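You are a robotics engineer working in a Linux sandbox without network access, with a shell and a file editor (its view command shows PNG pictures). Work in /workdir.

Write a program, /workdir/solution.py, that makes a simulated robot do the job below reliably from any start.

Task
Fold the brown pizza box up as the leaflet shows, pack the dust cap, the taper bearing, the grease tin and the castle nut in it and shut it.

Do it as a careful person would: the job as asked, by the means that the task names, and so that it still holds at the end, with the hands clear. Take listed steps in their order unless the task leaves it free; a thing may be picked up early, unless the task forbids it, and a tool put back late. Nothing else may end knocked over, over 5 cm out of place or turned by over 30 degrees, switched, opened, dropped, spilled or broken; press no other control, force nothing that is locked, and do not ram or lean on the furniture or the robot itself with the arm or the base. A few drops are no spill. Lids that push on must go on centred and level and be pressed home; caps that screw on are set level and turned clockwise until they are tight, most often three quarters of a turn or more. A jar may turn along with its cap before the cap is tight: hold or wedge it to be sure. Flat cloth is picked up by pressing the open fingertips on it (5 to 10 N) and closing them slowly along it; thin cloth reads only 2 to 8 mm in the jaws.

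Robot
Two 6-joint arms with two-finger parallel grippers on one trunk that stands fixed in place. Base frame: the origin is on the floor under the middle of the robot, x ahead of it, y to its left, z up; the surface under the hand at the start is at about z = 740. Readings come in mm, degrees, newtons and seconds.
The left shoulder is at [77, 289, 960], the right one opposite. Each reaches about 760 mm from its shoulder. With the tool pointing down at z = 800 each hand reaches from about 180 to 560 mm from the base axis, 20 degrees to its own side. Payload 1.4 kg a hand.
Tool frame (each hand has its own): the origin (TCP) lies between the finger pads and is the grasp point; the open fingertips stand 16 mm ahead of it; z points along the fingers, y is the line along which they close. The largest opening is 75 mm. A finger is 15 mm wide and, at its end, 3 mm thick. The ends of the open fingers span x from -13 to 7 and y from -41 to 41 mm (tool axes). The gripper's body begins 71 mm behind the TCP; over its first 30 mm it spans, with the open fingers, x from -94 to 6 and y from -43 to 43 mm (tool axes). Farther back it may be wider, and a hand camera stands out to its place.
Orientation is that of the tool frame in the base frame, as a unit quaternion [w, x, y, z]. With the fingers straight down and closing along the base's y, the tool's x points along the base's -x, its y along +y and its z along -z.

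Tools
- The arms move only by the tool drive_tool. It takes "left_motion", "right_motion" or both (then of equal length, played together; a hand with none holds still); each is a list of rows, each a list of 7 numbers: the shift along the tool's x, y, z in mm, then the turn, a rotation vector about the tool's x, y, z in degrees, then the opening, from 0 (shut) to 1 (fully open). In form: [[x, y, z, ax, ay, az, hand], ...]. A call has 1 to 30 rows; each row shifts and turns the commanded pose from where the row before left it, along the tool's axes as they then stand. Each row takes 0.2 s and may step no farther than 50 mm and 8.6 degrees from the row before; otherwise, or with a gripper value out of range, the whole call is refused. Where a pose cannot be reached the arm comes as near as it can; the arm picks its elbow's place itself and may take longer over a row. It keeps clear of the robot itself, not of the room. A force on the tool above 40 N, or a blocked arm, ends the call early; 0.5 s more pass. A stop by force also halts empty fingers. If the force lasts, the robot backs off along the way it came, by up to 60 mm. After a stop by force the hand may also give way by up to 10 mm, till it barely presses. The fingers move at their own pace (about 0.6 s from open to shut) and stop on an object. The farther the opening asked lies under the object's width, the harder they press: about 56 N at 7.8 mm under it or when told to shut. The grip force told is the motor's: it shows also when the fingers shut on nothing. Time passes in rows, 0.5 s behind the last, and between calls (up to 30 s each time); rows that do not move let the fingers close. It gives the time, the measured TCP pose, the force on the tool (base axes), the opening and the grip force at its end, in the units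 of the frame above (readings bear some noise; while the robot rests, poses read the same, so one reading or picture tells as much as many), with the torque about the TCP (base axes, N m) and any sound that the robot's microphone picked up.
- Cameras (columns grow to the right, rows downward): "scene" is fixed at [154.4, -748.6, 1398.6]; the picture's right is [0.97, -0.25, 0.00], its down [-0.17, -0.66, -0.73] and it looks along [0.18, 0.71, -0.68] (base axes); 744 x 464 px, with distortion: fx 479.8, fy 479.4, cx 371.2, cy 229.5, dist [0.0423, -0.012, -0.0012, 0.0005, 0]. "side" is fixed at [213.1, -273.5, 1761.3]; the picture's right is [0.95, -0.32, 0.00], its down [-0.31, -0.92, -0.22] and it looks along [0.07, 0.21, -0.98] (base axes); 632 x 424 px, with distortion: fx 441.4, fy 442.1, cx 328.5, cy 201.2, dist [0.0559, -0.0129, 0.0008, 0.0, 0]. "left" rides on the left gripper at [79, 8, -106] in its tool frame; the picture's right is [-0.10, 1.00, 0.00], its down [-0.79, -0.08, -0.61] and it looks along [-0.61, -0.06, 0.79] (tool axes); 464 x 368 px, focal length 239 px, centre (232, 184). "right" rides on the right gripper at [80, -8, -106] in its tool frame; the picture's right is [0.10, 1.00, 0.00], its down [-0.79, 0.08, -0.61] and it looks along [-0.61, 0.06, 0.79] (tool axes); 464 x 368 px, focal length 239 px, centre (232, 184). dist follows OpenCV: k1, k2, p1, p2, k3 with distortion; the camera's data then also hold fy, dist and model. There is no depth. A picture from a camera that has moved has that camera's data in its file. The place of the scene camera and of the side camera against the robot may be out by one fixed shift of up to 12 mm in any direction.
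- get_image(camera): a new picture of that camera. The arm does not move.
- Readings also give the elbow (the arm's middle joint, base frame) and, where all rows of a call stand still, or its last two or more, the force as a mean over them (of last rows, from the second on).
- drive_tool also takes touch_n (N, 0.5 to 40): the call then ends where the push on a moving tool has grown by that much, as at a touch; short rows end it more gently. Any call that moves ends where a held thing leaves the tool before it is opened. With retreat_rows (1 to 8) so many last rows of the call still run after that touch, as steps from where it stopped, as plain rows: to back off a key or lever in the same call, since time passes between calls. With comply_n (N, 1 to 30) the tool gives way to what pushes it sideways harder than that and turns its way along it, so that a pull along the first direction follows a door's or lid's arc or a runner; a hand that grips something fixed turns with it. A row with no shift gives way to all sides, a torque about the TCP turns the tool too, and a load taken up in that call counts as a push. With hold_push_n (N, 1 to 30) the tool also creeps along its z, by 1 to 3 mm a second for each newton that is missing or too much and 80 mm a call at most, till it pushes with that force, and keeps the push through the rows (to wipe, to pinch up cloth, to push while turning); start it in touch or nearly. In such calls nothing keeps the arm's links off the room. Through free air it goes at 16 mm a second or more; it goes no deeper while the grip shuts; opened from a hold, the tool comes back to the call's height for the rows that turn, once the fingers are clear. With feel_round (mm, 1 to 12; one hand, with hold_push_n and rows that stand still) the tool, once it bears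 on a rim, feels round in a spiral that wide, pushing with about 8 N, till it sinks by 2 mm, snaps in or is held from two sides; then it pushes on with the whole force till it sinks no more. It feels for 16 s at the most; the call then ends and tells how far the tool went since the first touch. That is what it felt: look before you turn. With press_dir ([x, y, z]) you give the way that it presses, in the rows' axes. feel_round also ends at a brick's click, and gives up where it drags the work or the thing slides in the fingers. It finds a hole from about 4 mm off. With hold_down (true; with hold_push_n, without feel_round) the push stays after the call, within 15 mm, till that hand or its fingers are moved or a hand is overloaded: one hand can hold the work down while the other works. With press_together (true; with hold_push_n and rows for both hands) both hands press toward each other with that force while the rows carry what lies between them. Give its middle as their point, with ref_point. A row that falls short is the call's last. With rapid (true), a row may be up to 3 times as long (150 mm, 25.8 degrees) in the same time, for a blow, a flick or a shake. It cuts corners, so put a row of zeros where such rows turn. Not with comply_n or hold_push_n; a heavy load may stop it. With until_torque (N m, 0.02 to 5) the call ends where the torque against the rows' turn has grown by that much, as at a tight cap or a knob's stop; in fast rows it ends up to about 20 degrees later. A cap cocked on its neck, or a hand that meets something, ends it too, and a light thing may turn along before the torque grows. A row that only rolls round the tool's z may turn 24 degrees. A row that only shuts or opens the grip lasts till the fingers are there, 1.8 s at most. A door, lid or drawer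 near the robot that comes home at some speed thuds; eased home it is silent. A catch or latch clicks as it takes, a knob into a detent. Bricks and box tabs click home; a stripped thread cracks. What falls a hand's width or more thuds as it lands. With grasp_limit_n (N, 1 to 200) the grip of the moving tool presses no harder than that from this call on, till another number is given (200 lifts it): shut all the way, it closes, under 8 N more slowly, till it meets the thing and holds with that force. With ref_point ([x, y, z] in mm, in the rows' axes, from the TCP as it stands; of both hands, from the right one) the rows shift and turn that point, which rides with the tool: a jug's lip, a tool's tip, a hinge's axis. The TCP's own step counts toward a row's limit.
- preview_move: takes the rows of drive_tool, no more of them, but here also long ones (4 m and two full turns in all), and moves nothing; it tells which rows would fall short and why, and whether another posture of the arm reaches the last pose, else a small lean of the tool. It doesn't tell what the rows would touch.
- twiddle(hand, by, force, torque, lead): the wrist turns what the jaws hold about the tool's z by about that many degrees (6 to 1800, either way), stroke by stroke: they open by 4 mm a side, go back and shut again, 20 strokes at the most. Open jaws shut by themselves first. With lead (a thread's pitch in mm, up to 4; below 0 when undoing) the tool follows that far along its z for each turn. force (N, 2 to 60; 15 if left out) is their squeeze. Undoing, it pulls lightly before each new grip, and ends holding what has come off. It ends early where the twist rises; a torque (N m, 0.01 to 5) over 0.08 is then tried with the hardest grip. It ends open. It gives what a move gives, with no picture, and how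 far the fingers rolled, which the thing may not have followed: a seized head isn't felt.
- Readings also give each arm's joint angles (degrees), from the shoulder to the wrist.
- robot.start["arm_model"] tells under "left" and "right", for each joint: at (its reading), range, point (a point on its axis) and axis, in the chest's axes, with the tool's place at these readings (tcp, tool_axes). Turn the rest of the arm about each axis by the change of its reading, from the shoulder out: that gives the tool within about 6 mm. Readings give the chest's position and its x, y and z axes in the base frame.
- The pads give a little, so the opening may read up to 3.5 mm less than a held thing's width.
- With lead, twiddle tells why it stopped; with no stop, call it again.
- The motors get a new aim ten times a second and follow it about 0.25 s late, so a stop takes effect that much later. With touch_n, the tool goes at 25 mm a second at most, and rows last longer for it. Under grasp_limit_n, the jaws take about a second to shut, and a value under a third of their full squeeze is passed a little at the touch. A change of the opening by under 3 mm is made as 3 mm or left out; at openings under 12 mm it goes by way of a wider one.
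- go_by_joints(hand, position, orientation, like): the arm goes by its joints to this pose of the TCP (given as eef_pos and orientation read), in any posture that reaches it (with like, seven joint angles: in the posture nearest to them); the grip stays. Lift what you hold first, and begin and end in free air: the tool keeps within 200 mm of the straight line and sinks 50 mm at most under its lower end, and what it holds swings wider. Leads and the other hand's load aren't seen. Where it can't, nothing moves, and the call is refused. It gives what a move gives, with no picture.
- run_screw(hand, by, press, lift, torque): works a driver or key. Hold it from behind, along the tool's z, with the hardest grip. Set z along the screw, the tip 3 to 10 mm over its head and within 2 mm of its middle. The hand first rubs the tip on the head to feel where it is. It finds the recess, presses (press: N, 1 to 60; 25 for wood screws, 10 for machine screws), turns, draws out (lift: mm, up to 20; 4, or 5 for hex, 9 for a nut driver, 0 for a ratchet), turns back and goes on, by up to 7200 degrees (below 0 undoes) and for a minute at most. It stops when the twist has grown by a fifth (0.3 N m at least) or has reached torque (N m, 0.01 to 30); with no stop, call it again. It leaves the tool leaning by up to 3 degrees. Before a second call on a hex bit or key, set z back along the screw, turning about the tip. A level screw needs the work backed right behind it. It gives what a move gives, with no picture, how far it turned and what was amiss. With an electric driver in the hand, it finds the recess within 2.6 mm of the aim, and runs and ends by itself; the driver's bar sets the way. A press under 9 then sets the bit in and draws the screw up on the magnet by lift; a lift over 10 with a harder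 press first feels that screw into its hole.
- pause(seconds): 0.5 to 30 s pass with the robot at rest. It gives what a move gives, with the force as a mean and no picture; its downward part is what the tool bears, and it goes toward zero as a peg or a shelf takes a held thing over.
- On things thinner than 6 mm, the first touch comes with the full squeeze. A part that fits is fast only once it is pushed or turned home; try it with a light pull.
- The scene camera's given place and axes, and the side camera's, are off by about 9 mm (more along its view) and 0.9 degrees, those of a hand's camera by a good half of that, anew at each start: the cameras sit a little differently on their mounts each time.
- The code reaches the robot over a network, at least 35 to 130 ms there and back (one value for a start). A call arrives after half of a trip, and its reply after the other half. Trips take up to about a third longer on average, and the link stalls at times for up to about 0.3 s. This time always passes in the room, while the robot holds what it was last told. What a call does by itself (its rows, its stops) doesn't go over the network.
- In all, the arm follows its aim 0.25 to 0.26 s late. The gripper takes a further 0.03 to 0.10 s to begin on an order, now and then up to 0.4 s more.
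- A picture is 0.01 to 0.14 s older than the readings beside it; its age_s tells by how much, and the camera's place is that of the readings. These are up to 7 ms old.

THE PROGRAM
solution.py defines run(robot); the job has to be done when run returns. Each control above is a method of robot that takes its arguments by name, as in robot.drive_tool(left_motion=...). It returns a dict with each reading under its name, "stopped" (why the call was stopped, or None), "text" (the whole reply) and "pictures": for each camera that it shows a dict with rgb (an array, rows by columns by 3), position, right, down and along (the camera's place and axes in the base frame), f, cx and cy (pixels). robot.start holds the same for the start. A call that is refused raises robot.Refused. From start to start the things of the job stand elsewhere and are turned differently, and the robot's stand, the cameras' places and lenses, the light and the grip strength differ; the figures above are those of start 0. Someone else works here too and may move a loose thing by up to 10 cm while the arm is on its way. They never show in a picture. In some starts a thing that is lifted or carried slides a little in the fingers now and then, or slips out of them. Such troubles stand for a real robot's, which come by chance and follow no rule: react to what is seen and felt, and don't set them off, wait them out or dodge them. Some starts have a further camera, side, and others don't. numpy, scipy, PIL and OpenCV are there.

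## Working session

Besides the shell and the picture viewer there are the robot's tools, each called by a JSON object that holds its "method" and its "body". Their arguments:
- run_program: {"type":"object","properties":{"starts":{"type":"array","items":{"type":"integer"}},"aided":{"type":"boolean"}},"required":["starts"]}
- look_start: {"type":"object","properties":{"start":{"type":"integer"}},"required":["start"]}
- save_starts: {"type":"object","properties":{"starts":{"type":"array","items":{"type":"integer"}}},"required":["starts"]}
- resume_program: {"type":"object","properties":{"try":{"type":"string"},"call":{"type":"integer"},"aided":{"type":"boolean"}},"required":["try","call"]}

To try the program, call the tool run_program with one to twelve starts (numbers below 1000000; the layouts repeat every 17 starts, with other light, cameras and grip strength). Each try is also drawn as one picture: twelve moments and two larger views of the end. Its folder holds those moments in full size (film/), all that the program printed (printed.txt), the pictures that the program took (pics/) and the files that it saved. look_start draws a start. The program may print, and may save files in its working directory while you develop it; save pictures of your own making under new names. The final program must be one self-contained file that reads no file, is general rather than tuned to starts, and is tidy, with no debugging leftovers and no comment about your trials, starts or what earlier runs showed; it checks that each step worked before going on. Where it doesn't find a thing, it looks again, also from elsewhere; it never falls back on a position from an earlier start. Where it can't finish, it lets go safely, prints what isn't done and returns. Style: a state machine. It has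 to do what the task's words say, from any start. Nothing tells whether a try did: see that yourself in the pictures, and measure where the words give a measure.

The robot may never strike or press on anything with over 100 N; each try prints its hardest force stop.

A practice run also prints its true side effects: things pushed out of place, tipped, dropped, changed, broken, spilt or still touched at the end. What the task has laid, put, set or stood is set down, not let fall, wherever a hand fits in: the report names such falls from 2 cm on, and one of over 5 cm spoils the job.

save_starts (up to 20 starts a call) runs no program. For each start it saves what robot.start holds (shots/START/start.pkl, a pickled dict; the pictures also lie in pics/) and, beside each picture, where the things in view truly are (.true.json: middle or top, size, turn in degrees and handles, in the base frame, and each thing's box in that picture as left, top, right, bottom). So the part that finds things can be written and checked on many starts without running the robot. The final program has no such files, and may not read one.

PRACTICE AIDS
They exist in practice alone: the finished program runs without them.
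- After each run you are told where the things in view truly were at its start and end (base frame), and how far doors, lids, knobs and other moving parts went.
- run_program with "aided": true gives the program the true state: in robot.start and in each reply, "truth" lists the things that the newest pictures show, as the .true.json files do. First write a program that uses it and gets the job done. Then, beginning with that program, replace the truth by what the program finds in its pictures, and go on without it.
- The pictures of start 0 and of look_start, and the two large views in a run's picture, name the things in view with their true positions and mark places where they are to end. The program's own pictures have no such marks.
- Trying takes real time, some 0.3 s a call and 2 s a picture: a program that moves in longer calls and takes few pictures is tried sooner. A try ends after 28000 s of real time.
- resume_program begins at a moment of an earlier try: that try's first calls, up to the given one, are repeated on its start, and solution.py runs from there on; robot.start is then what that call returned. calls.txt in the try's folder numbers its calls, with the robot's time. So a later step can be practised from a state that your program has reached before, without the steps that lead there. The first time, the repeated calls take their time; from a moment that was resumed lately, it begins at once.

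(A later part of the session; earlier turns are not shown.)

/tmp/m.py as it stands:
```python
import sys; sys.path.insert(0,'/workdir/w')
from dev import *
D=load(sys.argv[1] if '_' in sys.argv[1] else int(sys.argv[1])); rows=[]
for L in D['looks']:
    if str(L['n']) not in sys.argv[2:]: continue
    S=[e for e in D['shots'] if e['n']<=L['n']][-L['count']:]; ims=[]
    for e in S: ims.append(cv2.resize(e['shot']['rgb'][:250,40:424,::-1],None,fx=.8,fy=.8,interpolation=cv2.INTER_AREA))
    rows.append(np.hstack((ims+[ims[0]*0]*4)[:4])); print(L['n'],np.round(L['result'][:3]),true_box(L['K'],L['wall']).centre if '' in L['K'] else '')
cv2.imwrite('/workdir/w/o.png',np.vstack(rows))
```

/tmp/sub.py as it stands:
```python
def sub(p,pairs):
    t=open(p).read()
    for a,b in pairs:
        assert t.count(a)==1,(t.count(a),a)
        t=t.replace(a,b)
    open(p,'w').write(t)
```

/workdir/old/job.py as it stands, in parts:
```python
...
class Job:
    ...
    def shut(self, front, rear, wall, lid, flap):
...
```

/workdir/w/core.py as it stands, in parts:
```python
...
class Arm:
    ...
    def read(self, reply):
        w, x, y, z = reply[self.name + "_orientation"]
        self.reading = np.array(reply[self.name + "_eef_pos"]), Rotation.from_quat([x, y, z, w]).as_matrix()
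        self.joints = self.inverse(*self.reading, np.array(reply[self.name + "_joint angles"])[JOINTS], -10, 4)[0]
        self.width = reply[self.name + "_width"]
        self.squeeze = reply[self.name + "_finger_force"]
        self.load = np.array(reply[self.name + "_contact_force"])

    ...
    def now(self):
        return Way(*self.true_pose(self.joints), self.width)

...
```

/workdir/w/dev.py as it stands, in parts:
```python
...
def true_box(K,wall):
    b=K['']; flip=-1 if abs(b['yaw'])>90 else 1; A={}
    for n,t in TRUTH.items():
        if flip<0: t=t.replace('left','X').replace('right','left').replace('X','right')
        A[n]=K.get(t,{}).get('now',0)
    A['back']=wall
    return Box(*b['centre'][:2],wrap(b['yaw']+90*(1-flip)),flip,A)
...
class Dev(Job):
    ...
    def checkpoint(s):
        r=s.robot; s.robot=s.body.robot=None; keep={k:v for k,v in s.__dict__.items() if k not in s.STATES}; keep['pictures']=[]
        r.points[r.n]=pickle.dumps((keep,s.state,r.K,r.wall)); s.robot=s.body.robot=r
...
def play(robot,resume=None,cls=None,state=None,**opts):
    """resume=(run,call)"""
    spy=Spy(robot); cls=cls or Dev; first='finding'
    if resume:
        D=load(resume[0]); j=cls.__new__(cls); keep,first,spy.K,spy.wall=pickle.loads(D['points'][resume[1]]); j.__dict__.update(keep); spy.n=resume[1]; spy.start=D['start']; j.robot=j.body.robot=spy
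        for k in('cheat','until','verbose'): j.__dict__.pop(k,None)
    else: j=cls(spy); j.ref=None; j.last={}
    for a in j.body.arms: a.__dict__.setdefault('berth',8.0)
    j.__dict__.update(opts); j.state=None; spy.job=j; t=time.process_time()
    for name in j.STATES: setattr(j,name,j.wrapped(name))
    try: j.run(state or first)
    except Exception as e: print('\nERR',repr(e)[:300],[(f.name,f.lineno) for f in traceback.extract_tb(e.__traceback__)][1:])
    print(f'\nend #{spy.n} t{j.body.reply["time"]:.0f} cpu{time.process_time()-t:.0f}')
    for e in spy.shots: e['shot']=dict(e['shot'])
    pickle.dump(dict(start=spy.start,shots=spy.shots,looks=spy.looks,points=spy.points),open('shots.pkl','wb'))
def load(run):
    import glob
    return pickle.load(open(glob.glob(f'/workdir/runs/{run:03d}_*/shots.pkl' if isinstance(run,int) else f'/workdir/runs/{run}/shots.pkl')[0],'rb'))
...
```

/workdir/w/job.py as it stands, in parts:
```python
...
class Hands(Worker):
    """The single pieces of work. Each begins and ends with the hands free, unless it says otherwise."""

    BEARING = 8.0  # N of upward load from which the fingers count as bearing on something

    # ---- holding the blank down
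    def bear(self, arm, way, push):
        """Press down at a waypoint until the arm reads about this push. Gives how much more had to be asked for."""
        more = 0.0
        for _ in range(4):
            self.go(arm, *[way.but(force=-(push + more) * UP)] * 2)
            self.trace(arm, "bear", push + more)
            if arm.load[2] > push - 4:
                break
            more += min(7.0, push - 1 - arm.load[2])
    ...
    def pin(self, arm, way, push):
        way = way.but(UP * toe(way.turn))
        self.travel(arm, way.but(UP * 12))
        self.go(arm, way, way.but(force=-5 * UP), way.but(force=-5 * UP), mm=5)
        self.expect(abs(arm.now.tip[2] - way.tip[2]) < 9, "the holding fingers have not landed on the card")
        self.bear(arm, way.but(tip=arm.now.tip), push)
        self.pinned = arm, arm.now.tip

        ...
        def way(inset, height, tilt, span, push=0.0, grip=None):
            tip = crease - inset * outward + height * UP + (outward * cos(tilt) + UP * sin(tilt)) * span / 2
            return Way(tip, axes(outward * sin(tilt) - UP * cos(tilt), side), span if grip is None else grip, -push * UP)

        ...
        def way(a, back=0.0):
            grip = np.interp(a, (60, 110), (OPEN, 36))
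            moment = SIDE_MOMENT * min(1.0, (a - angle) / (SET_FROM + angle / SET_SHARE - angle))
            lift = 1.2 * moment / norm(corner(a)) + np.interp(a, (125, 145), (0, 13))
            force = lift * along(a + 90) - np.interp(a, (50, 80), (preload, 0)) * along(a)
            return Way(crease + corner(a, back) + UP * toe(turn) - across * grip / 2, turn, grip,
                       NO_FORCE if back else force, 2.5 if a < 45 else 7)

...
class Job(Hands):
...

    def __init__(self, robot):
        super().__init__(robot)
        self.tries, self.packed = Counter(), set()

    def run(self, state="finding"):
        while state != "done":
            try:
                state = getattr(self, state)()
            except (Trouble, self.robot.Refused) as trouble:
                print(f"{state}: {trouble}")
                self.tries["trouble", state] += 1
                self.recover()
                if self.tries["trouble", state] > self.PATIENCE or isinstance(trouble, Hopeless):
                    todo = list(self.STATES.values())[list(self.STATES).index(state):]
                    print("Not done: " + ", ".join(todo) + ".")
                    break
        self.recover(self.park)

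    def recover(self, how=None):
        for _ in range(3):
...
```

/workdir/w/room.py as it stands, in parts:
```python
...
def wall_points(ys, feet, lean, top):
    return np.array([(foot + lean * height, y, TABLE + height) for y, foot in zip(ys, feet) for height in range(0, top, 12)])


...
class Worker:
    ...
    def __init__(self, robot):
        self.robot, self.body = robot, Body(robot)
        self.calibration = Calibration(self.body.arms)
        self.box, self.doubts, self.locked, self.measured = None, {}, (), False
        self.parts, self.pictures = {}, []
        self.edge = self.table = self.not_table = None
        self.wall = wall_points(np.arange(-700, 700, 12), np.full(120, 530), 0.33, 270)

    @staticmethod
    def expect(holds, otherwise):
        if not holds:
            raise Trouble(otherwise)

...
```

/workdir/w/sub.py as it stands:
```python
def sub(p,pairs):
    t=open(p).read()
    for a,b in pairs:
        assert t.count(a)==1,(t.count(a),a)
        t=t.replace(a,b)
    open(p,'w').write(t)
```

{"method": "run_program", "body": {"starts": [22,25,27,29], "aided": true}}

```text
start 22: the program ran to its end; ended at 1507 s after 652 calls; force stops 0; side effects: none; picture: runs/077_start22/film.png
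truly, at the start (base frame, mm): brown pizza box middle [394.0, -25.0, 741.0], turned 24.0 degrees; dust cap middle [266.0, -219.0, 749.0], turned 103.0 degrees; brown pizza box inside top [393.0, -23.0, 743.0], turned 24.0 degrees; taper bearing middle [490.0, -305.0, 749.0], turned -69.0 degrees; grease tin middle [505.0, 395.0, 749.0], turned 81.0 degrees; castle nut middle [260.0, 363.0, 749.0], turned -95.0 degrees; brown pizza box lid middle [305.0, 181.0, 741.0], turned to 0.0 degrees (shut 90.0, open 0.0); brown pizza box left side middle [294.0, -69.0, 741.0], turned to 0.0 degrees (shut 90.0, open 0.0); brown pizza box left front ear middle [340.0, -174.0, 741.0], turned to -0.0 degrees (shut 90.0, open 0.0); brown pizza box back wall middle [348.0, 80.0, 741.0], turned to -0.0 degrees (shut 90.0, open 0.0); brown pizza box left lid wing middle [212.0, 144.0, 741.0], turned to 0.0 degrees (shut 90.0, open 0.0); brown pizza box right lid wing middle [394.0, 223.0, 741.0], turned to 0.0 degrees (shut 90.0, open 0.0); brown pizza box left back ear middle [248.0, 36.0, 741.0], turned to 0.0 degrees (shut 90.0, open 0.0); brown pizza box front wall middle [440.0, -130.0, 741.0], turned to -0.0 degrees (shut 90.0, open 0.0); brown pizza box lid flap middle [263.0, 277.0, 741.0], turned to 0.0 degrees (shut 90.0, open 0.0); brown pizza box right back ear middle [449.0, 124.0, 741.0], turned to 0.0 degrees (shut 90.0, open 0.0)
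truly, at the end (base frame, mm): brown pizza box middle [394.0, -65.0, 741.0], turned -2.0 degrees; dust cap middle [421.0, -98.0, 752.0], turned -171.0 degrees; brown pizza box inside top [394.0, -63.0, 743.0], turned -2.0 degrees; taper bearing middle [358.0, -97.0, 752.0], turned -34.0 degrees; brown pizza box wall top middle [390.0, -151.0, 792.0], turned to 91.4 degrees (shut 90.0, open 0.0); brown pizza box left front ear middle [336.0, -149.0, 767.0], turned to 89.6 degrees (shut 90.0, open 0.0); brown pizza box front wall middle [390.0, -154.0, 767.0], turned to 89.4 degrees (shut 90.0, open 0.0); brown pizza box lid flap middle [391.0, -143.0, 773.0], turned to 87.6 degrees (shut 90.0, open 0.0); brown pizza box inner wall middle [390.0, -147.0, 767.0], turned to 87.8 degrees (shut 90.0, open 0.0); brown pizza box left lid wing middle [315.0, -58.0, 773.0], turned to 90.7 degrees (shut 90.0, open 0.0); brown pizza box left side middle [310.0, -62.0, 767.0], turned to 89.9 degrees (shut 90.0, open 0.0); brown pizza box lid middle [394.0, -58.0, 793.0], turned to 92.0 degrees (shut 90.0, open 0.0); brown pizza box left back ear middle [342.0, 23.0, 767.0], turned to 89.5 degrees (shut 90.0, open 0.0); brown pizza box right lid wing middle [473.0, -65.0, 773.0], turned to 91.0 degrees (shut 90.0, open 0.0); brown pizza box back wall middle [397.0, 25.0, 767.0], turned to 87.5 degrees (shut 90.0, open 0.0); brown pizza box right side middle [478.0, -68.0, 767.0], turned to 89.8 degrees (shut 90.0, open 0.0)
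truly, parts that move: brown pizza box lid turns from 90 (shut) to 0 (open) degrees: 0 at the start, -1 to 92 on the way, 92 at the end; brown pizza box left side turns from 90 (shut) to 0 (open) degrees: 0 at the start, 0 to 159.2 on the way, 89.9 at the end; brown pizza box left front ear turns from 90 (shut) to 0 (open) degrees: -0 at the start, -73.1 to 152.5 on the way, 89.6 at the end; brown pizza box back wall turns from 90 (shut) to 0 (open) degrees: -0 at the start, -2.2 to 90.5 on the way, 87.5 at the end; brown pizza box left lid wing turns from 90 (shut) to 0 (open) degrees: 0 at the start, -0.7 to 157.6 on the way, 90.7 at the end; brown pizza box right lid wing turns from 90 (shut) to 0 (open) degrees: 0 at the start, 0 to 158.3 on the way, 91 at the end; brown pizza box left back ear turns from 90 (shut) to 0 (open) degrees: 0 at the start, -73 to 152.7 on the way, 89.5 at the end; brown pizza box front wall turns from 90 (shut) to 0 (open) degrees: -0 at the start, -0.1 to 90.6 on the way, 89.4 at the end

#0 finding t0 cal20 edge 212 foot 564 cap-1,1 bea3,1 tin-0,3 nut-4,1 
#75 clearing t134 nut-3,2 cap0,0 
!clearing: the dust cap is not in the jaws cap-1,-0 bea1,-1 
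#130 placing t229 [141 387 -23 24] [162 382 -56 5] [187 378 -58 2] cal40 
#231 sides t432 [247 N10] [284 N93 nf-40 nb-40] [305 F17] [342 F94 ff-41 fb-41] 
#342 ears t668 [378 N90 nf88+3 F91 ff87+3] [413 N90 nb88 F91 fb85] 
#413 front_wall t910 [434 W16] rock(0 w17 F0) >heard: click, click 
#453 back_wall t1025 [463 370 -64 3] [484 B33 L26] 
#484 wings t1104 [499 B32 L27 fw92] [514 B30-2 L26+3 nw91] 
#514 flap t1195 [523 386 -63 -1] [537 L22 fl62] 
#538 packing t1256 cap-3,0 bea-6,2 tin4,3 nut3,2 [611 388 -61 -2] 
#611 shutting t1398 [638 B88 L91+3 fl88+13 nb90-4 fb89-5] [652 B88 L92-2 fl88+14 nb90-5 fb89-5] 
end #652 t1507 cpu120

start 25: the program ran to its end; ended at 1728 s after 727 calls; force stops 0; side effects: none; picture: runs/077_start25/film.png
truly, at the start (base frame, mm): brown pizza box middle [310.0, 134.0, 741.0], turned 6.0 degrees; dust cap middle [244.0, -224.0, 749.0], turned -77.0 degrees; brown pizza box inside top [310.0, 135.0, 743.0], turned 6.0 degrees; taper bearing middle [537.0, -282.0, 749.0], turned 155.0 degrees; grease tin middle [256.0, 552.0, 749.0], turned -93.0 degrees; castle nut middle [469.0, 321.0, 749.0], turned 14.0 degrees; brown pizza box wall top middle [325.0, -9.0, 741.0], turned to -0.0 degrees (shut 90.0, open 0.0); brown pizza box back wall middle [298.0, 248.0, 741.0], turned to -0.0 degrees (shut 90.0, open 0.0); brown pizza box front wall middle [322.0, 19.0, 741.0], turned to -0.0 degrees (shut 90.0, open 0.0); brown pizza box left front ear middle [214.0, 8.0, 741.0], turned to -0.0 degrees (shut 90.0, open 0.0); brown pizza box inner wall middle [329.0, -38.0, 741.0], turned to -0.0 degrees (shut 90.0, open 0.0); brown pizza box lid middle [286.0, 357.0, 741.0], turned to 0.0 degrees (shut 90.0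, open 0.0); brown pizza box right back ear middle [407.0, 259.0, 741.0], turned to 0.0 degrees (shut 90.0, open 0.0); brown pizza box right lid wing middle [385.0, 371.0, 741.0], turned to 0.0 degrees (shut 90.0, open 0.0); brown pizza box left back ear middle [189.0, 235.0, 741.0], turned to 0.0 degrees (shut 90.0, open 0.0); brown pizza box left side middle [201.0, 122.0, 741.0], turned to 0.0 degrees (shut 90.0, open 0.0)
truly, at the end (base frame, mm): brown pizza box middle [382.0, -65.0, 741.0], turned 0.0 degrees; dust cap middle [414.0, -95.0, 752.0], turned 54.0 degrees; brown pizza box inside top [382.0, -63.0, 743.0], turned 0.0 degrees; taper bearing middle [353.0, -97.0, 752.0], turned 101.0 degrees; grease tin middle [425.0, -19.0, 753.0], turned 69.0 degrees; brown pizza box wall top middle [383.0, -151.0, 792.0], turned to 93.0 degrees (shut 90.0, open 0.0); brown pizza box left front ear middle [328.0, -151.0, 767.0], turned to 89.6 degrees (shut 90.0, open 0.0); brown pizza box front wall middle [383.0, -154.0, 767.0], turned to 89.5 degrees (shut 90.0, open 0.0); brown pizza box lid flap middle [383.0, -142.0, 772.0], turned to 87.4 degrees (shut 90.0, open 0.0); brown pizza box inner wall middle [383.0, -147.0, 767.0], turned to 86.2 degrees (shut 90.0, open 0.0); brown pizza box right front ear middle [438.0, -150.0, 767.0], turned to 89.6 degrees (shut 90.0, open 0.0); brown pizza box left lid wing middle [303.0, -62.0, 773.0], turned to 90.3 degrees (shut 90.0, open 0.0); brown pizza box left side middle [298.0, -65.0, 767.0], turned to 90.3 degrees (shut 90.0, open 0.0); brown pizza box lid middle [382.0, -58.0, 793.0], turned to 92.2 degrees (shut 90.0, open 0.0); brown pizza box left back ear middle [326.0, 21.0, 767.0], turned to 89.5 degrees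 (shut 90.0, open 0.0); brown pizza box back wall middle [381.0, 26.0, 767.0], turned to 87.5 degrees (shut 90.0, open 0.0)
truly, parts that move: brown pizza box wall top turns from 90 (shut) to 0 (open) degrees: -0 at the start, -0.2 to 98.3 on the way, 93 at the end; brown pizza box back wall turns from 90 (shut) to 0 (open) degrees: -0 at the start, -2.3 to 90.5 on the way, 87.5 at the end; brown pizza box front wall turns from 90 (shut) to 0 (open) degrees: -0 at the start, -0 to 90.5 on the way, 89.5 at the end; brown pizza box left front ear turns from 90 (shut) to 0 (open) degrees: -0 at the start, -78.9 to 152.5 on the way, 89.6 at the end; brown pizza box inner wall turns from 90 (shut) to 0 (open) degrees: -0 at the start, -0 to 100.2 on the way, 86.2 at the end; brown pizza box lid turns from 90 (shut) to 0 (open) degrees: 0 at the start, -0.9 to 92.2 on the way, 92.2 at the end; brown pizza box right back ear turns from 90 (shut) to 0 (open) degrees: 0 at the start, -72.9 to 149.5 on the way, 89.4 at the end; brown pizza box right lid wing turns from 90 (shut) to 0 (open) degrees: 0 at the start, 0 to 157.6 on the way, 90.3 at the end

#0 finding t0 cal20 edge 176 foot 408 cap-4,3 bea-2,0 tin1,-5 nut3,0 
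#75 clearing t129 nut2,-1 cap-4,2 bea-1,1 
#119 placing t206 [130 308 133 7] [158? 365 -14 3] [168 T-0-11 I0+12] [194 376 -51 2 T0-11 I0+11] cal40 
#237 sides t472 [254 T0-11 I0+11 N10] [291 T0-11 I0+11 N92 nf-36 nb-36] [313 T0-11 I0+10] 
!sides: the holding fingers have not landed on the card [329 364 -56 0 T0-11 I0+10] [359 T0-10 I0+10 N96 nf-44 nb-44] [380 T0-10 I0+10 F15] [416 T0-10 I0+10 F93 ff-39 fb-39] 
#416 ears t874 [452 T0-9 I0+10 N90 nf88+3 F90 ff88+3] [488 T0-9 I0+9 N91 nb88 F90 fb87] 
#488 front_wall t1119 [510 W17 T0+5 I0-6] rock(0 w18 F-1) >heard: click, click 
#531 back_wall t1240 [541 369 -54 2 I86+4] >the right forearm leant on something, up to 4 N >the right forearm leant on something, up to 4 N [562 B38 L23] 
#562 wings t1319 [577 B33 L22 fw91] [592 B31-2 L23+2 nw91] 
#592 flap t1412 [601 387 -63 -1] [615 B4 L20 fl63] 
#616 packing t1474 cap1,2 bea-1,2 tin0,3 nut-1,2 [686 384 -63 1] 
#686 shutting t1616 [713 B87 L92-3 fl87+18 fb89-4] [727 B87 L92-2 fl87+18 nb90-4 fb89-4] 
end #727 t1728 cpu159

start 27: the program ran to its end; ended at 1460 s after 636 calls; force stops 0; side effects: none; picture: runs/077_start27/film.png
truly, at the start (base frame, mm): brown pizza box middle [290.0, -5.0, 741.0], turned 18.0 degrees; dust cap middle [380.0, -444.0, 749.0], turned 38.0 degrees; brown pizza box inside top [290.0, -3.0, 743.0], turned 18.0 degrees; taper bearing middle [220.0, -367.0, 749.0], turned -127.0 degrees; grease tin middle [408.0, 328.0, 749.0], turned 16.0 degrees; castle nut middle [522.0, 99.0, 749.0], turned 3.0 degrees; brown pizza box inner wall middle [343.0, -169.0, 741.0], turned to -0.0 degrees (shut 90.0, open 0.0); brown pizza box wall top middle [334.0, -141.0, 741.0], turned to -0.0 degrees (shut 90.0, open 0.0);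 brown pizza box front wall middle [325.0, -114.0, 741.0], turned to -0.0 degrees (shut 90.0, open 0.0); brown pizza box left front ear middle [221.0, -148.0, 741.0], turned to -0.0 degrees (shut 90.0, open 0.0); brown pizza box back wall middle [255.0, 104.0, 741.0], turned to -0.0 degrees (shut 90.0, open 0.0); brown pizza box right front ear middle [430.0, -80.0, 741.0], turned to -0.0 degrees (shut 90.0, open 0.0); brown pizza box right back ear middle [359.0, 138.0, 741.0], turned to 0.0 degrees (shut 90.0, open 0.0); brown pizza box left back ear middle [151.0, 70.0, 741.0], turned to 0.0 degrees (shut 90.0, open 0.0); brown pizza box lid middle [221.0, 209.0, 741.0], turned to -0.0 degrees (shut 90.0, open 0.0); brown pizza box right side middle [394.0, 29.0, 741.0], turned to -0.0 degrees (shut 90.0, open 0.0)
truly, at the end (base frame, mm): brown pizza box middle [384.0, -65.0, 741.0], turned -3.0 degrees; brown pizza box inside top [384.0, -64.0, 743.0], turned -3.0 degrees; taper bearing middle [353.0, -92.0, 752.0], turned -40.0 degrees; grease tin middle [414.0, -28.0, 753.0], turned -123.0 degrees; castle nut middle [354.0, -25.0, 752.0], turned -113.0 degrees; brown pizza box wall top middle [379.0, -151.0, 793.0], turned to 90.0 degrees (shut 90.0, open 0.0); brown pizza box left front ear middle [325.0, -148.0, 767.0], turned to 89.6 degrees (shut 90.0, open 0.0); brown pizza box front wall middle [379.0, -155.0, 767.0], turned to 89.4 degrees (shut 90.0, open 0.0); brown pizza box lid flap middle [380.0, -143.0, 773.0], turned to 87.5 degrees (shut 90.0, open 0.0); brown pizza box inner wall middle [379.0, -147.0, 767.0], turned to 89.2 degrees (shut 90.0, open 0.0); brown pizza box right front ear middle [434.0, -154.0, 767.0], turned to 89.6 degrees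 (shut 90.0, open 0.0); brown pizza box left lid wing middle [305.0, -57.0, 773.0], turned to 90.3 degrees (shut 90.0, open 0.0); brown pizza box left side middle [300.0, -61.0, 767.0], turned to 90.2 degrees (shut 90.0, open 0.0); brown pizza box lid middle [384.0, -58.0, 793.0], turned to 92.1 degrees (shut 90.0, open 0.0); brown pizza box left back ear middle [333.0, 23.0, 767.0], turned to 89.5 degrees (shut 90.0, open 0.0); brown pizza box right lid wing middle [463.0, -66.0, 773.0], turned to 90.7 degrees (shut 90.0, open 0.0)
truly, parts that move: brown pizza box inner wall turns from 90 (shut) to 0 (open) degrees: -0 at the start, -0 to 101.1 on the way, 89.2 at the end; brown pizza box wall top turns from 90 (shut) to 0 (open) degrees: -0 at the start, -0 to 98.2 on the way, 90 at the end; brown pizza box front wall turns from 90 (shut) to 0 (open) degrees: -0 at the start, -0 to 90.6 on the way, 89.4 at the end; brown pizza box left front ear turns from 90 (shut) to 0 (open) degrees: -0 at the start, -68.8 to 151.9 on the way, 89.6 at the end; brown pizza box back wall turns from 90 (shut) to 0 (open) degrees: -0 at the start, -2.3 to 90.5 on the way, 87.5 at the end; brown pizza box right front ear turns from 90 (shut) to 0 (open) degrees: -0 at the start, -76.6 to 152.4 on the way, 89.6 at the end; brown pizza box right back ear turns from 90 (shut) to 0 (open) degrees: 0 at the start, -76.5 to 152.5 on the way, 89.5 at the end; brown pizza box left back ear turns from 90 (shut) to 0 (open) degrees: 0 at the start, -68.8 to 152.3 on the way, 89.5 at the end

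#0 finding t0 cal17 edge 182 foot 600 cap-1,5 bea-1,4 tin2,-0 nut-1,1 
#75 clearing t126 nut-1,-2 tin3,-1 bea-3,0 
#118 placing t199 [129 295 0 19] [154 364 -52 6] [179 369 -55 4] cal37 
#222 sides t412 [238 N11] [274 N92 nf-37 nb-37] [295 F14] [332 F94 ff-42 fb-42] 
#332 ears t642 [361 N91 nf88+3 F90 ff88+3] [396 N91 nb88 F90 fb88] 
#396 front_wall t859 [417 W13 T1-10 I-0+9] rock(0 w18 F-1) >heard: click, click rock(0 w9 F1) 
#440 back_wall t986 [450 372 -56 4] [471 B34 L26] 
#471 wings t1063 [486 B31 L26 fw92] [501 B28 L26 nw91] 
#501 flap t1155 [510 391 -60 -2] [524 B5 L19 fl63] 
#525 packing t1217 cap-0,2 bea-3,2 tin1,2 nut-0,1 [595 392 -60 -2] 
#595 shutting t1351 [622 B88 L92 fl88+27 nb90-4] [636 B88 L92 fl88+28 nb90-5 fb90-4] 
end #636 t1460 cpu116

start 29: the program ran to its end; ended at 1548 s after 646 calls; force stops 0; side effects: none; picture: runs/077_start29/film.png
truly, at the start (base frame, mm): brown pizza box middle [491.0, 22.0, 741.0], turned -11.0 degrees; dust cap middle [299.0, -281.0, 749.0], turned -37.0 degrees; brown pizza box inside top [492.0, 24.0, 743.0], turned -11.0 degrees; taper bearing middle [397.0, -302.0, 749.0], turned 20.0 degrees; grease tin middle [354.0, 414.0, 749.0], turned 63.0 degrees; castle nut middle [484.0, 504.0, 749.0], turned 93.0 degrees; brown pizza box left front ear middle [363.0, -70.0, 741.0], turned to -0.0 degrees (shut 90.0, open 0.0); brown pizza box left back ear middle [405.0, 155.0, 741.0], turned to 0.0 degrees (shut 90.0, open 0.0); brown pizza box left side middle [384.0, 43.0, 741.0], turned to 0.0 degrees (shut 90.0, open 0.0); brown pizza box left lid wing middle [436.0, 265.0, 741.0], turned to 0.0 degrees (shut 90.0, open 0.0); brown pizza box wall top middle [465.0, -119.0,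 741.0], turned to -0.0 degrees (shut 90.0, open 0.0); brown pizza box front wall middle [470.0, -90.0, 741.0], turned to -0.0 degrees (shut 90.0, open 0.0); brown pizza box inner wall middle [460.0, -147.0, 741.0], turned to 0.0 degrees (shut 90.0, open 0.0); brown pizza box back wall middle [513.0, 135.0, 741.0], turned to -0.0 degrees (shut 90.0, open 0.0); brown pizza box lid middle [533.0, 243.0, 741.0], turned to 0.0 degrees (shut 90.0, open 0.0); brown pizza box right front ear middle [578.0, -111.0, 741.0], turned to -0.0 degrees (shut 90.0, open 0.0)
truly, at the end (base frame, mm): brown pizza box middle [397.0, -66.0, 741.0], turned -2.0 degrees; dust cap middle [432.0, -99.0, 752.0], turned 33.0 degrees; brown pizza box inside top [397.0, -64.0, 743.0], turned -2.0 degrees; taper bearing middle [366.0, -96.0, 752.0], turned 50.0 degrees; grease tin middle [427.0, -39.0, 753.0], turned -89.0 degrees; castle nut middle [369.0, -38.0, 752.0], turned -17.0 degrees; brown pizza box wall top middle [394.0, -152.0, 793.0], turned to 88.1 degrees (shut 90.0, open 0.0); brown pizza box left front ear middle [340.0, -150.0, 767.0], turned to 89.6 degrees (shut 90.0, open 0.0); brown pizza box front wall middle [394.0, -155.0, 767.0], turned to 89.4 degrees (shut 90.0, open 0.0); brown pizza box lid flap middle [395.0, -144.0, 774.0], turned to 87.9 degrees (shut 90.0, open 0.0); brown pizza box inner wall middle [394.0, -148.0, 768.0], turned to 91.1 degrees (shut 90.0, open 0.0); brown pizza box right front ear middle [449.0, -154.0, 767.0], turned to 89.6 degrees (shut 90.0, open 0.0); brown pizza box left lid wing middle [318.0, -60.0, 774.0], turned to 90.9 degrees (shut 90.0, open 0.0); brown pizza box left side middle [313.0, -63.0, 767.0], turned to 90.6 degrees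 (shut 90.0, open 0.0); brown pizza box lid middle [397.0, -59.0, 794.0], turned to 91.7 degrees (shut 90.0, open 0.0); brown pizza box left back ear middle [345.0, 22.0, 767.0], turned to 89.5 degrees (shut 90.0, open 0.0)
truly, parts that move: brown pizza box left front ear turns from 90 (shut) to 0 (open) degrees: -0 at the start, -74.5 to 152.1 on the way, 89.6 at the end; brown pizza box left back ear turns from 90 (shut) to 0 (open) degrees: 0 at the start, -74.4 to 151.8 on the way, 89.5 at the end; brown pizza box left side turns from 90 (shut) to 0 (open) degrees: 0 at the start, 0 to 159.7 on the way, 90.6 at the end; brown pizza box left lid wing turns from 90 (shut) to 0 (open) degrees: 0 at the start, 0 to 157.6 on the way, 90.9 at the end; brown pizza box wall top turns from 90 (shut) to 0 (open) degrees: -0 at the start, -0 to 98.4 on the way, 88.1 at the end; brown pizza box front wall turns from 90 (shut) to 0 (open) degrees: -0 at the start, -0 to 90.5 on the way, 89.4 at the end; brown pizza box inner wall turns from 90 (shut) to 0 (open) degrees: 0 at the start, 0 to 108 on the way, 91.1 at the end; brown pizza box back wall turns from 90 (shut) to 0 (open) degrees: -0 at the start, -2.2 to 90.5 on the way, 87.5 at the end

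#0 finding t0 cal20 edge 254 foot 624 cap-7,1 bea-3,2 tin2,1 nut2,-1 
#75 clearing t138 cap-5,1 bea-6,-0 
#103 placing t183 [113 483 20 -11] [135 399 -43 -3] [157 386 -53 -1] cal40 
#200 sides t390 [217 N11] [254 N93 nf-40 nb-40] [276 384 -57 0] [298 F18] [333 F93 ff-40 fb-40] 
#333 ears t676 [369 N90 nf88+3 F90 ff86+3] [405 N91 nb88 F89 fb85] 
#405 front_wall t930 [427 W15 T1+4 I-0-6] rock(0 w19 F-3) rock(0 w9 F3) >heard: click, click 
#448 back_wall t1055 [458 389 -62 2] [479 B41 L18] 
#479 wings t1134 [494 B42 L16 fw91-2] [509 B39-2 L18+2 nw92] 
#509 flap t1228 [518 390 -62 -1] [532 B6-2 L16 fl62-3] 
#533 packing t1291 cap-2,2 bea-2,0 tin2,2 nut1,3 [605 391 -61 -2] 
#605 shutting t1437 [632 B88 L90 fl89+7 fb89-4] [646 B88 L92 fl88+8 nb90-4 fb90-4] 
end #646 t1548 cpu121
```

```bash
cd /workdir; export OMP_NUM_THREADS=1 OPENBLAS_NUM_THREADS=1; cat > /tmp/s.py <<'E'
import sys; sys.path.insert(0,'/workdir/w')
from dev import *
D=load('077_start25')
for L in D['looks']:
    if 250<L['n']<390:
        T=true_box(L['K'],L['wall']); r=L['result']; print(L['n'],'true',T.centre.round(),round(T.yaw,1),'N%.0f F%.0f'%(T.angles['near'],T.angles['far']),'est',np.round(r[:3],1),'N%.0f F%.0f'%(r[4]['near'],r[4]['far']))
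E
python3 /tmp/s.py; sed -n 292,320p runs/077_start25/calls.txt | tr '\n' ';'; python3 /tmp/m.py 077_start25 291 313 329 >/dev/null
```

```text
254 true [376. -52. 740.] 1.0 N10 F0 est [376.2 -51.3   1.7] N9 F-0
291 true [377. -53. 740.] 2.0 N92 F0 est [377.2 -52.4   2.4] N92 F-0
313 true [364. -57. 740.] -1.0 N81 F-0 est [363.5 -55.8   0.1] N83 F0
329 true [364. -57. 740.] -1.0 N81 F-0 est [363.9 -55.7   0.1] N83 F-0
359 true [365. -57. 740.] -1.0 N96 F0 est [364.7 -57.1  -0. ] N97 F-1
380 true [368. -54. 740.] 0.0 N96 F15 est [368.1 -53.1   0.5] N97 F15
292 593.8 s drive_tool;293 595.4 s drive_tool;294 596.9 s drive_tool;295 602.3 s drive_tool;296 605.0 s drive_tool;297 607.4 s drive_tool;298 609.0 s drive_tool;299 610.9 s drive_tool;300 613.1 s drive_tool;301 614.8 s drive_tool;302 616.4 s drive_tool;303 620.8 s drive_tool;304 623.6 s drive_tool;305 623.7 s get_image;306 626.5 s drive_tool;307 626.8 s get_image;308 631.6 s drive_tool;309 635.6 s drive_tool;310 635.7 s get_image;311 638.9 s drive_tool;312 638.9 s get_image;313 641.0 s drive_tool;314 646.6 s drive_tool;315 653.3 s drive_tool;316 654.3 s drive_tool;317 655.9 s drive_tool;318 658.9 s drive_tool;319 662.9 s drive_tool;320 666.1 s drive_tool;
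```

View /workdir/w/o.png

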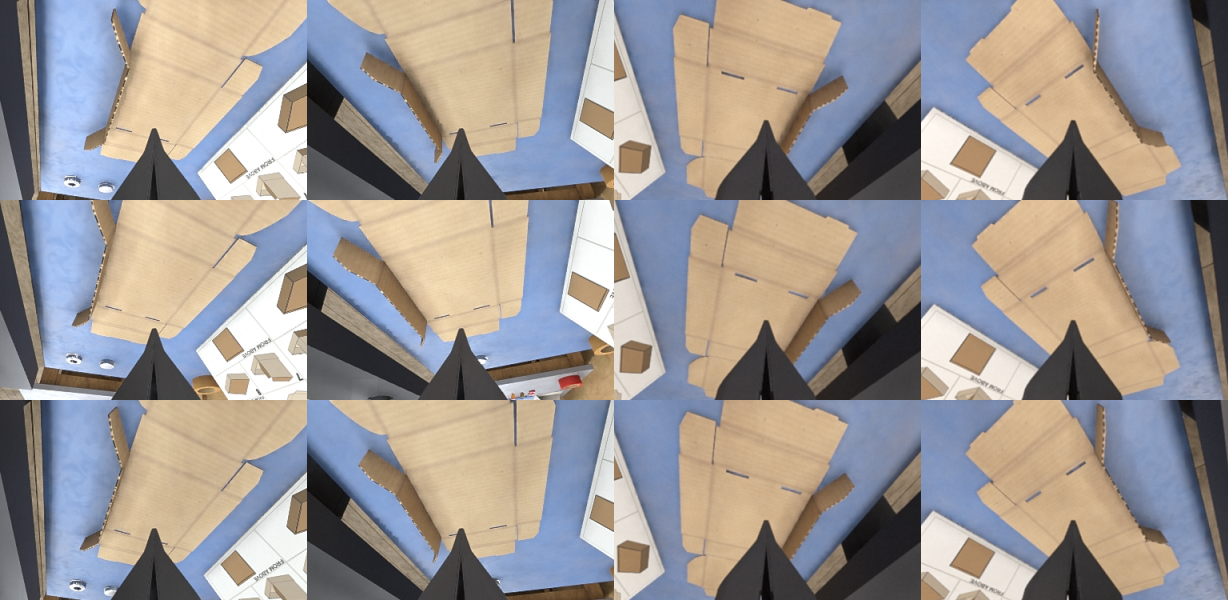

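```bash
cd /workdir; export OMP_NUM_THREADS=1 OPENBLAS_NUM_THREADS=1; cat > /tmp/e.py <<'E'
exec(open('/workdir/w/sub.py').read())
sub('/workdir/w/job.py',[
('self.expect(abs(arm.now.tip[2] - way.tip[2]) < 9,','self.expect(arm.now.tip[2] - way.tip[2] < 12,'),
('''    # ---- holding the blank down
''','''    def __init__(self, robot):
        super().__init__(robot)
        self.pinned = None  # the arm that holds the blank down, and where its fingertips landed
        self.source, self.spare_height = None, 0.0  # the grip in which the held part was taken, and how far above it

    # ---- holding the blank down
'''),
('''        self.tries, self.packed = Counter(), set()
''','''        self.tries, self.packed = Counter(), set()
        self.setbacks = (Trouble, robot.Refused, ValueError, IndexError)  # the last two come of pictures that show nothing
'''),
('''            except (Trouble, self.robot.Refused) as trouble:
                print(f"{state}''','''            except self.setbacks as trouble:
                print(f"{state}'''),
('''            except (Trouble, self.robot.Refused) as trouble:
                print(f"drawing''','''            except self.setbacks as trouble:
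                print(f"drawing'''),
('''                    print("Not done: " + ", ".join(todo) + ".")
                    break
''','''                    print("Not done: " + ", ".join(todo) + ".")
                    break
        else:
            print("The box is folded, packed and shut.")
'''),
])
sub('/workdir/w/room.py',[
('''        self.wall = wall_points(np.arange(-700, 700, 12), np.full(120, 530), 0.33, 270)
''','''        self.wall = wall_points(np.arange(-700, 700, 12), np.full(120, 530), 0.33, 270)  # kept off until the table is mapped
''')])
sub('/workdir/w/dev.py',[("    for a in j.body.arms: a.__dict__.setdefault('berth',8.0)\n","    j.setbacks=(Trouble,robot.Refused)\n"),
("keep['pictures']=[]","keep['pictures']=[]; keep.pop('setbacks')")])
E
python3 /tmp/e.py; python3 w/build.py; python3 w/dry.py 13; cp solution.py w/built_078.py; python3 -m pyflakes solution.py 2>&1 | head
```

```text
!The box is folded, packed and shut. 13 t 1215 calls 456 pics 89 cpu 28 {'park lee': 0, 'pick gap': 1, 'heave gap': -2, 'rock gap': -3} ['dust cap', 'grease tin', 'castle nut']
python3.13: No module named pyflakesTraceback (most recent call last):
  File "/workdir/w/build.py", line 18, in <module>
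    compile(out,'solution.py','exec')
    ~~~~~~~^^^^^^^^^^^^^^^^^^^^^^^^^^
  File "solution.py", line 1285
    self.body.move({arm: self.lift_off(arm, 70) for arm in tracks}, mm=8)
    ^^^^
IndentationError: expected an indented block after 'for' statement on line 1284
```

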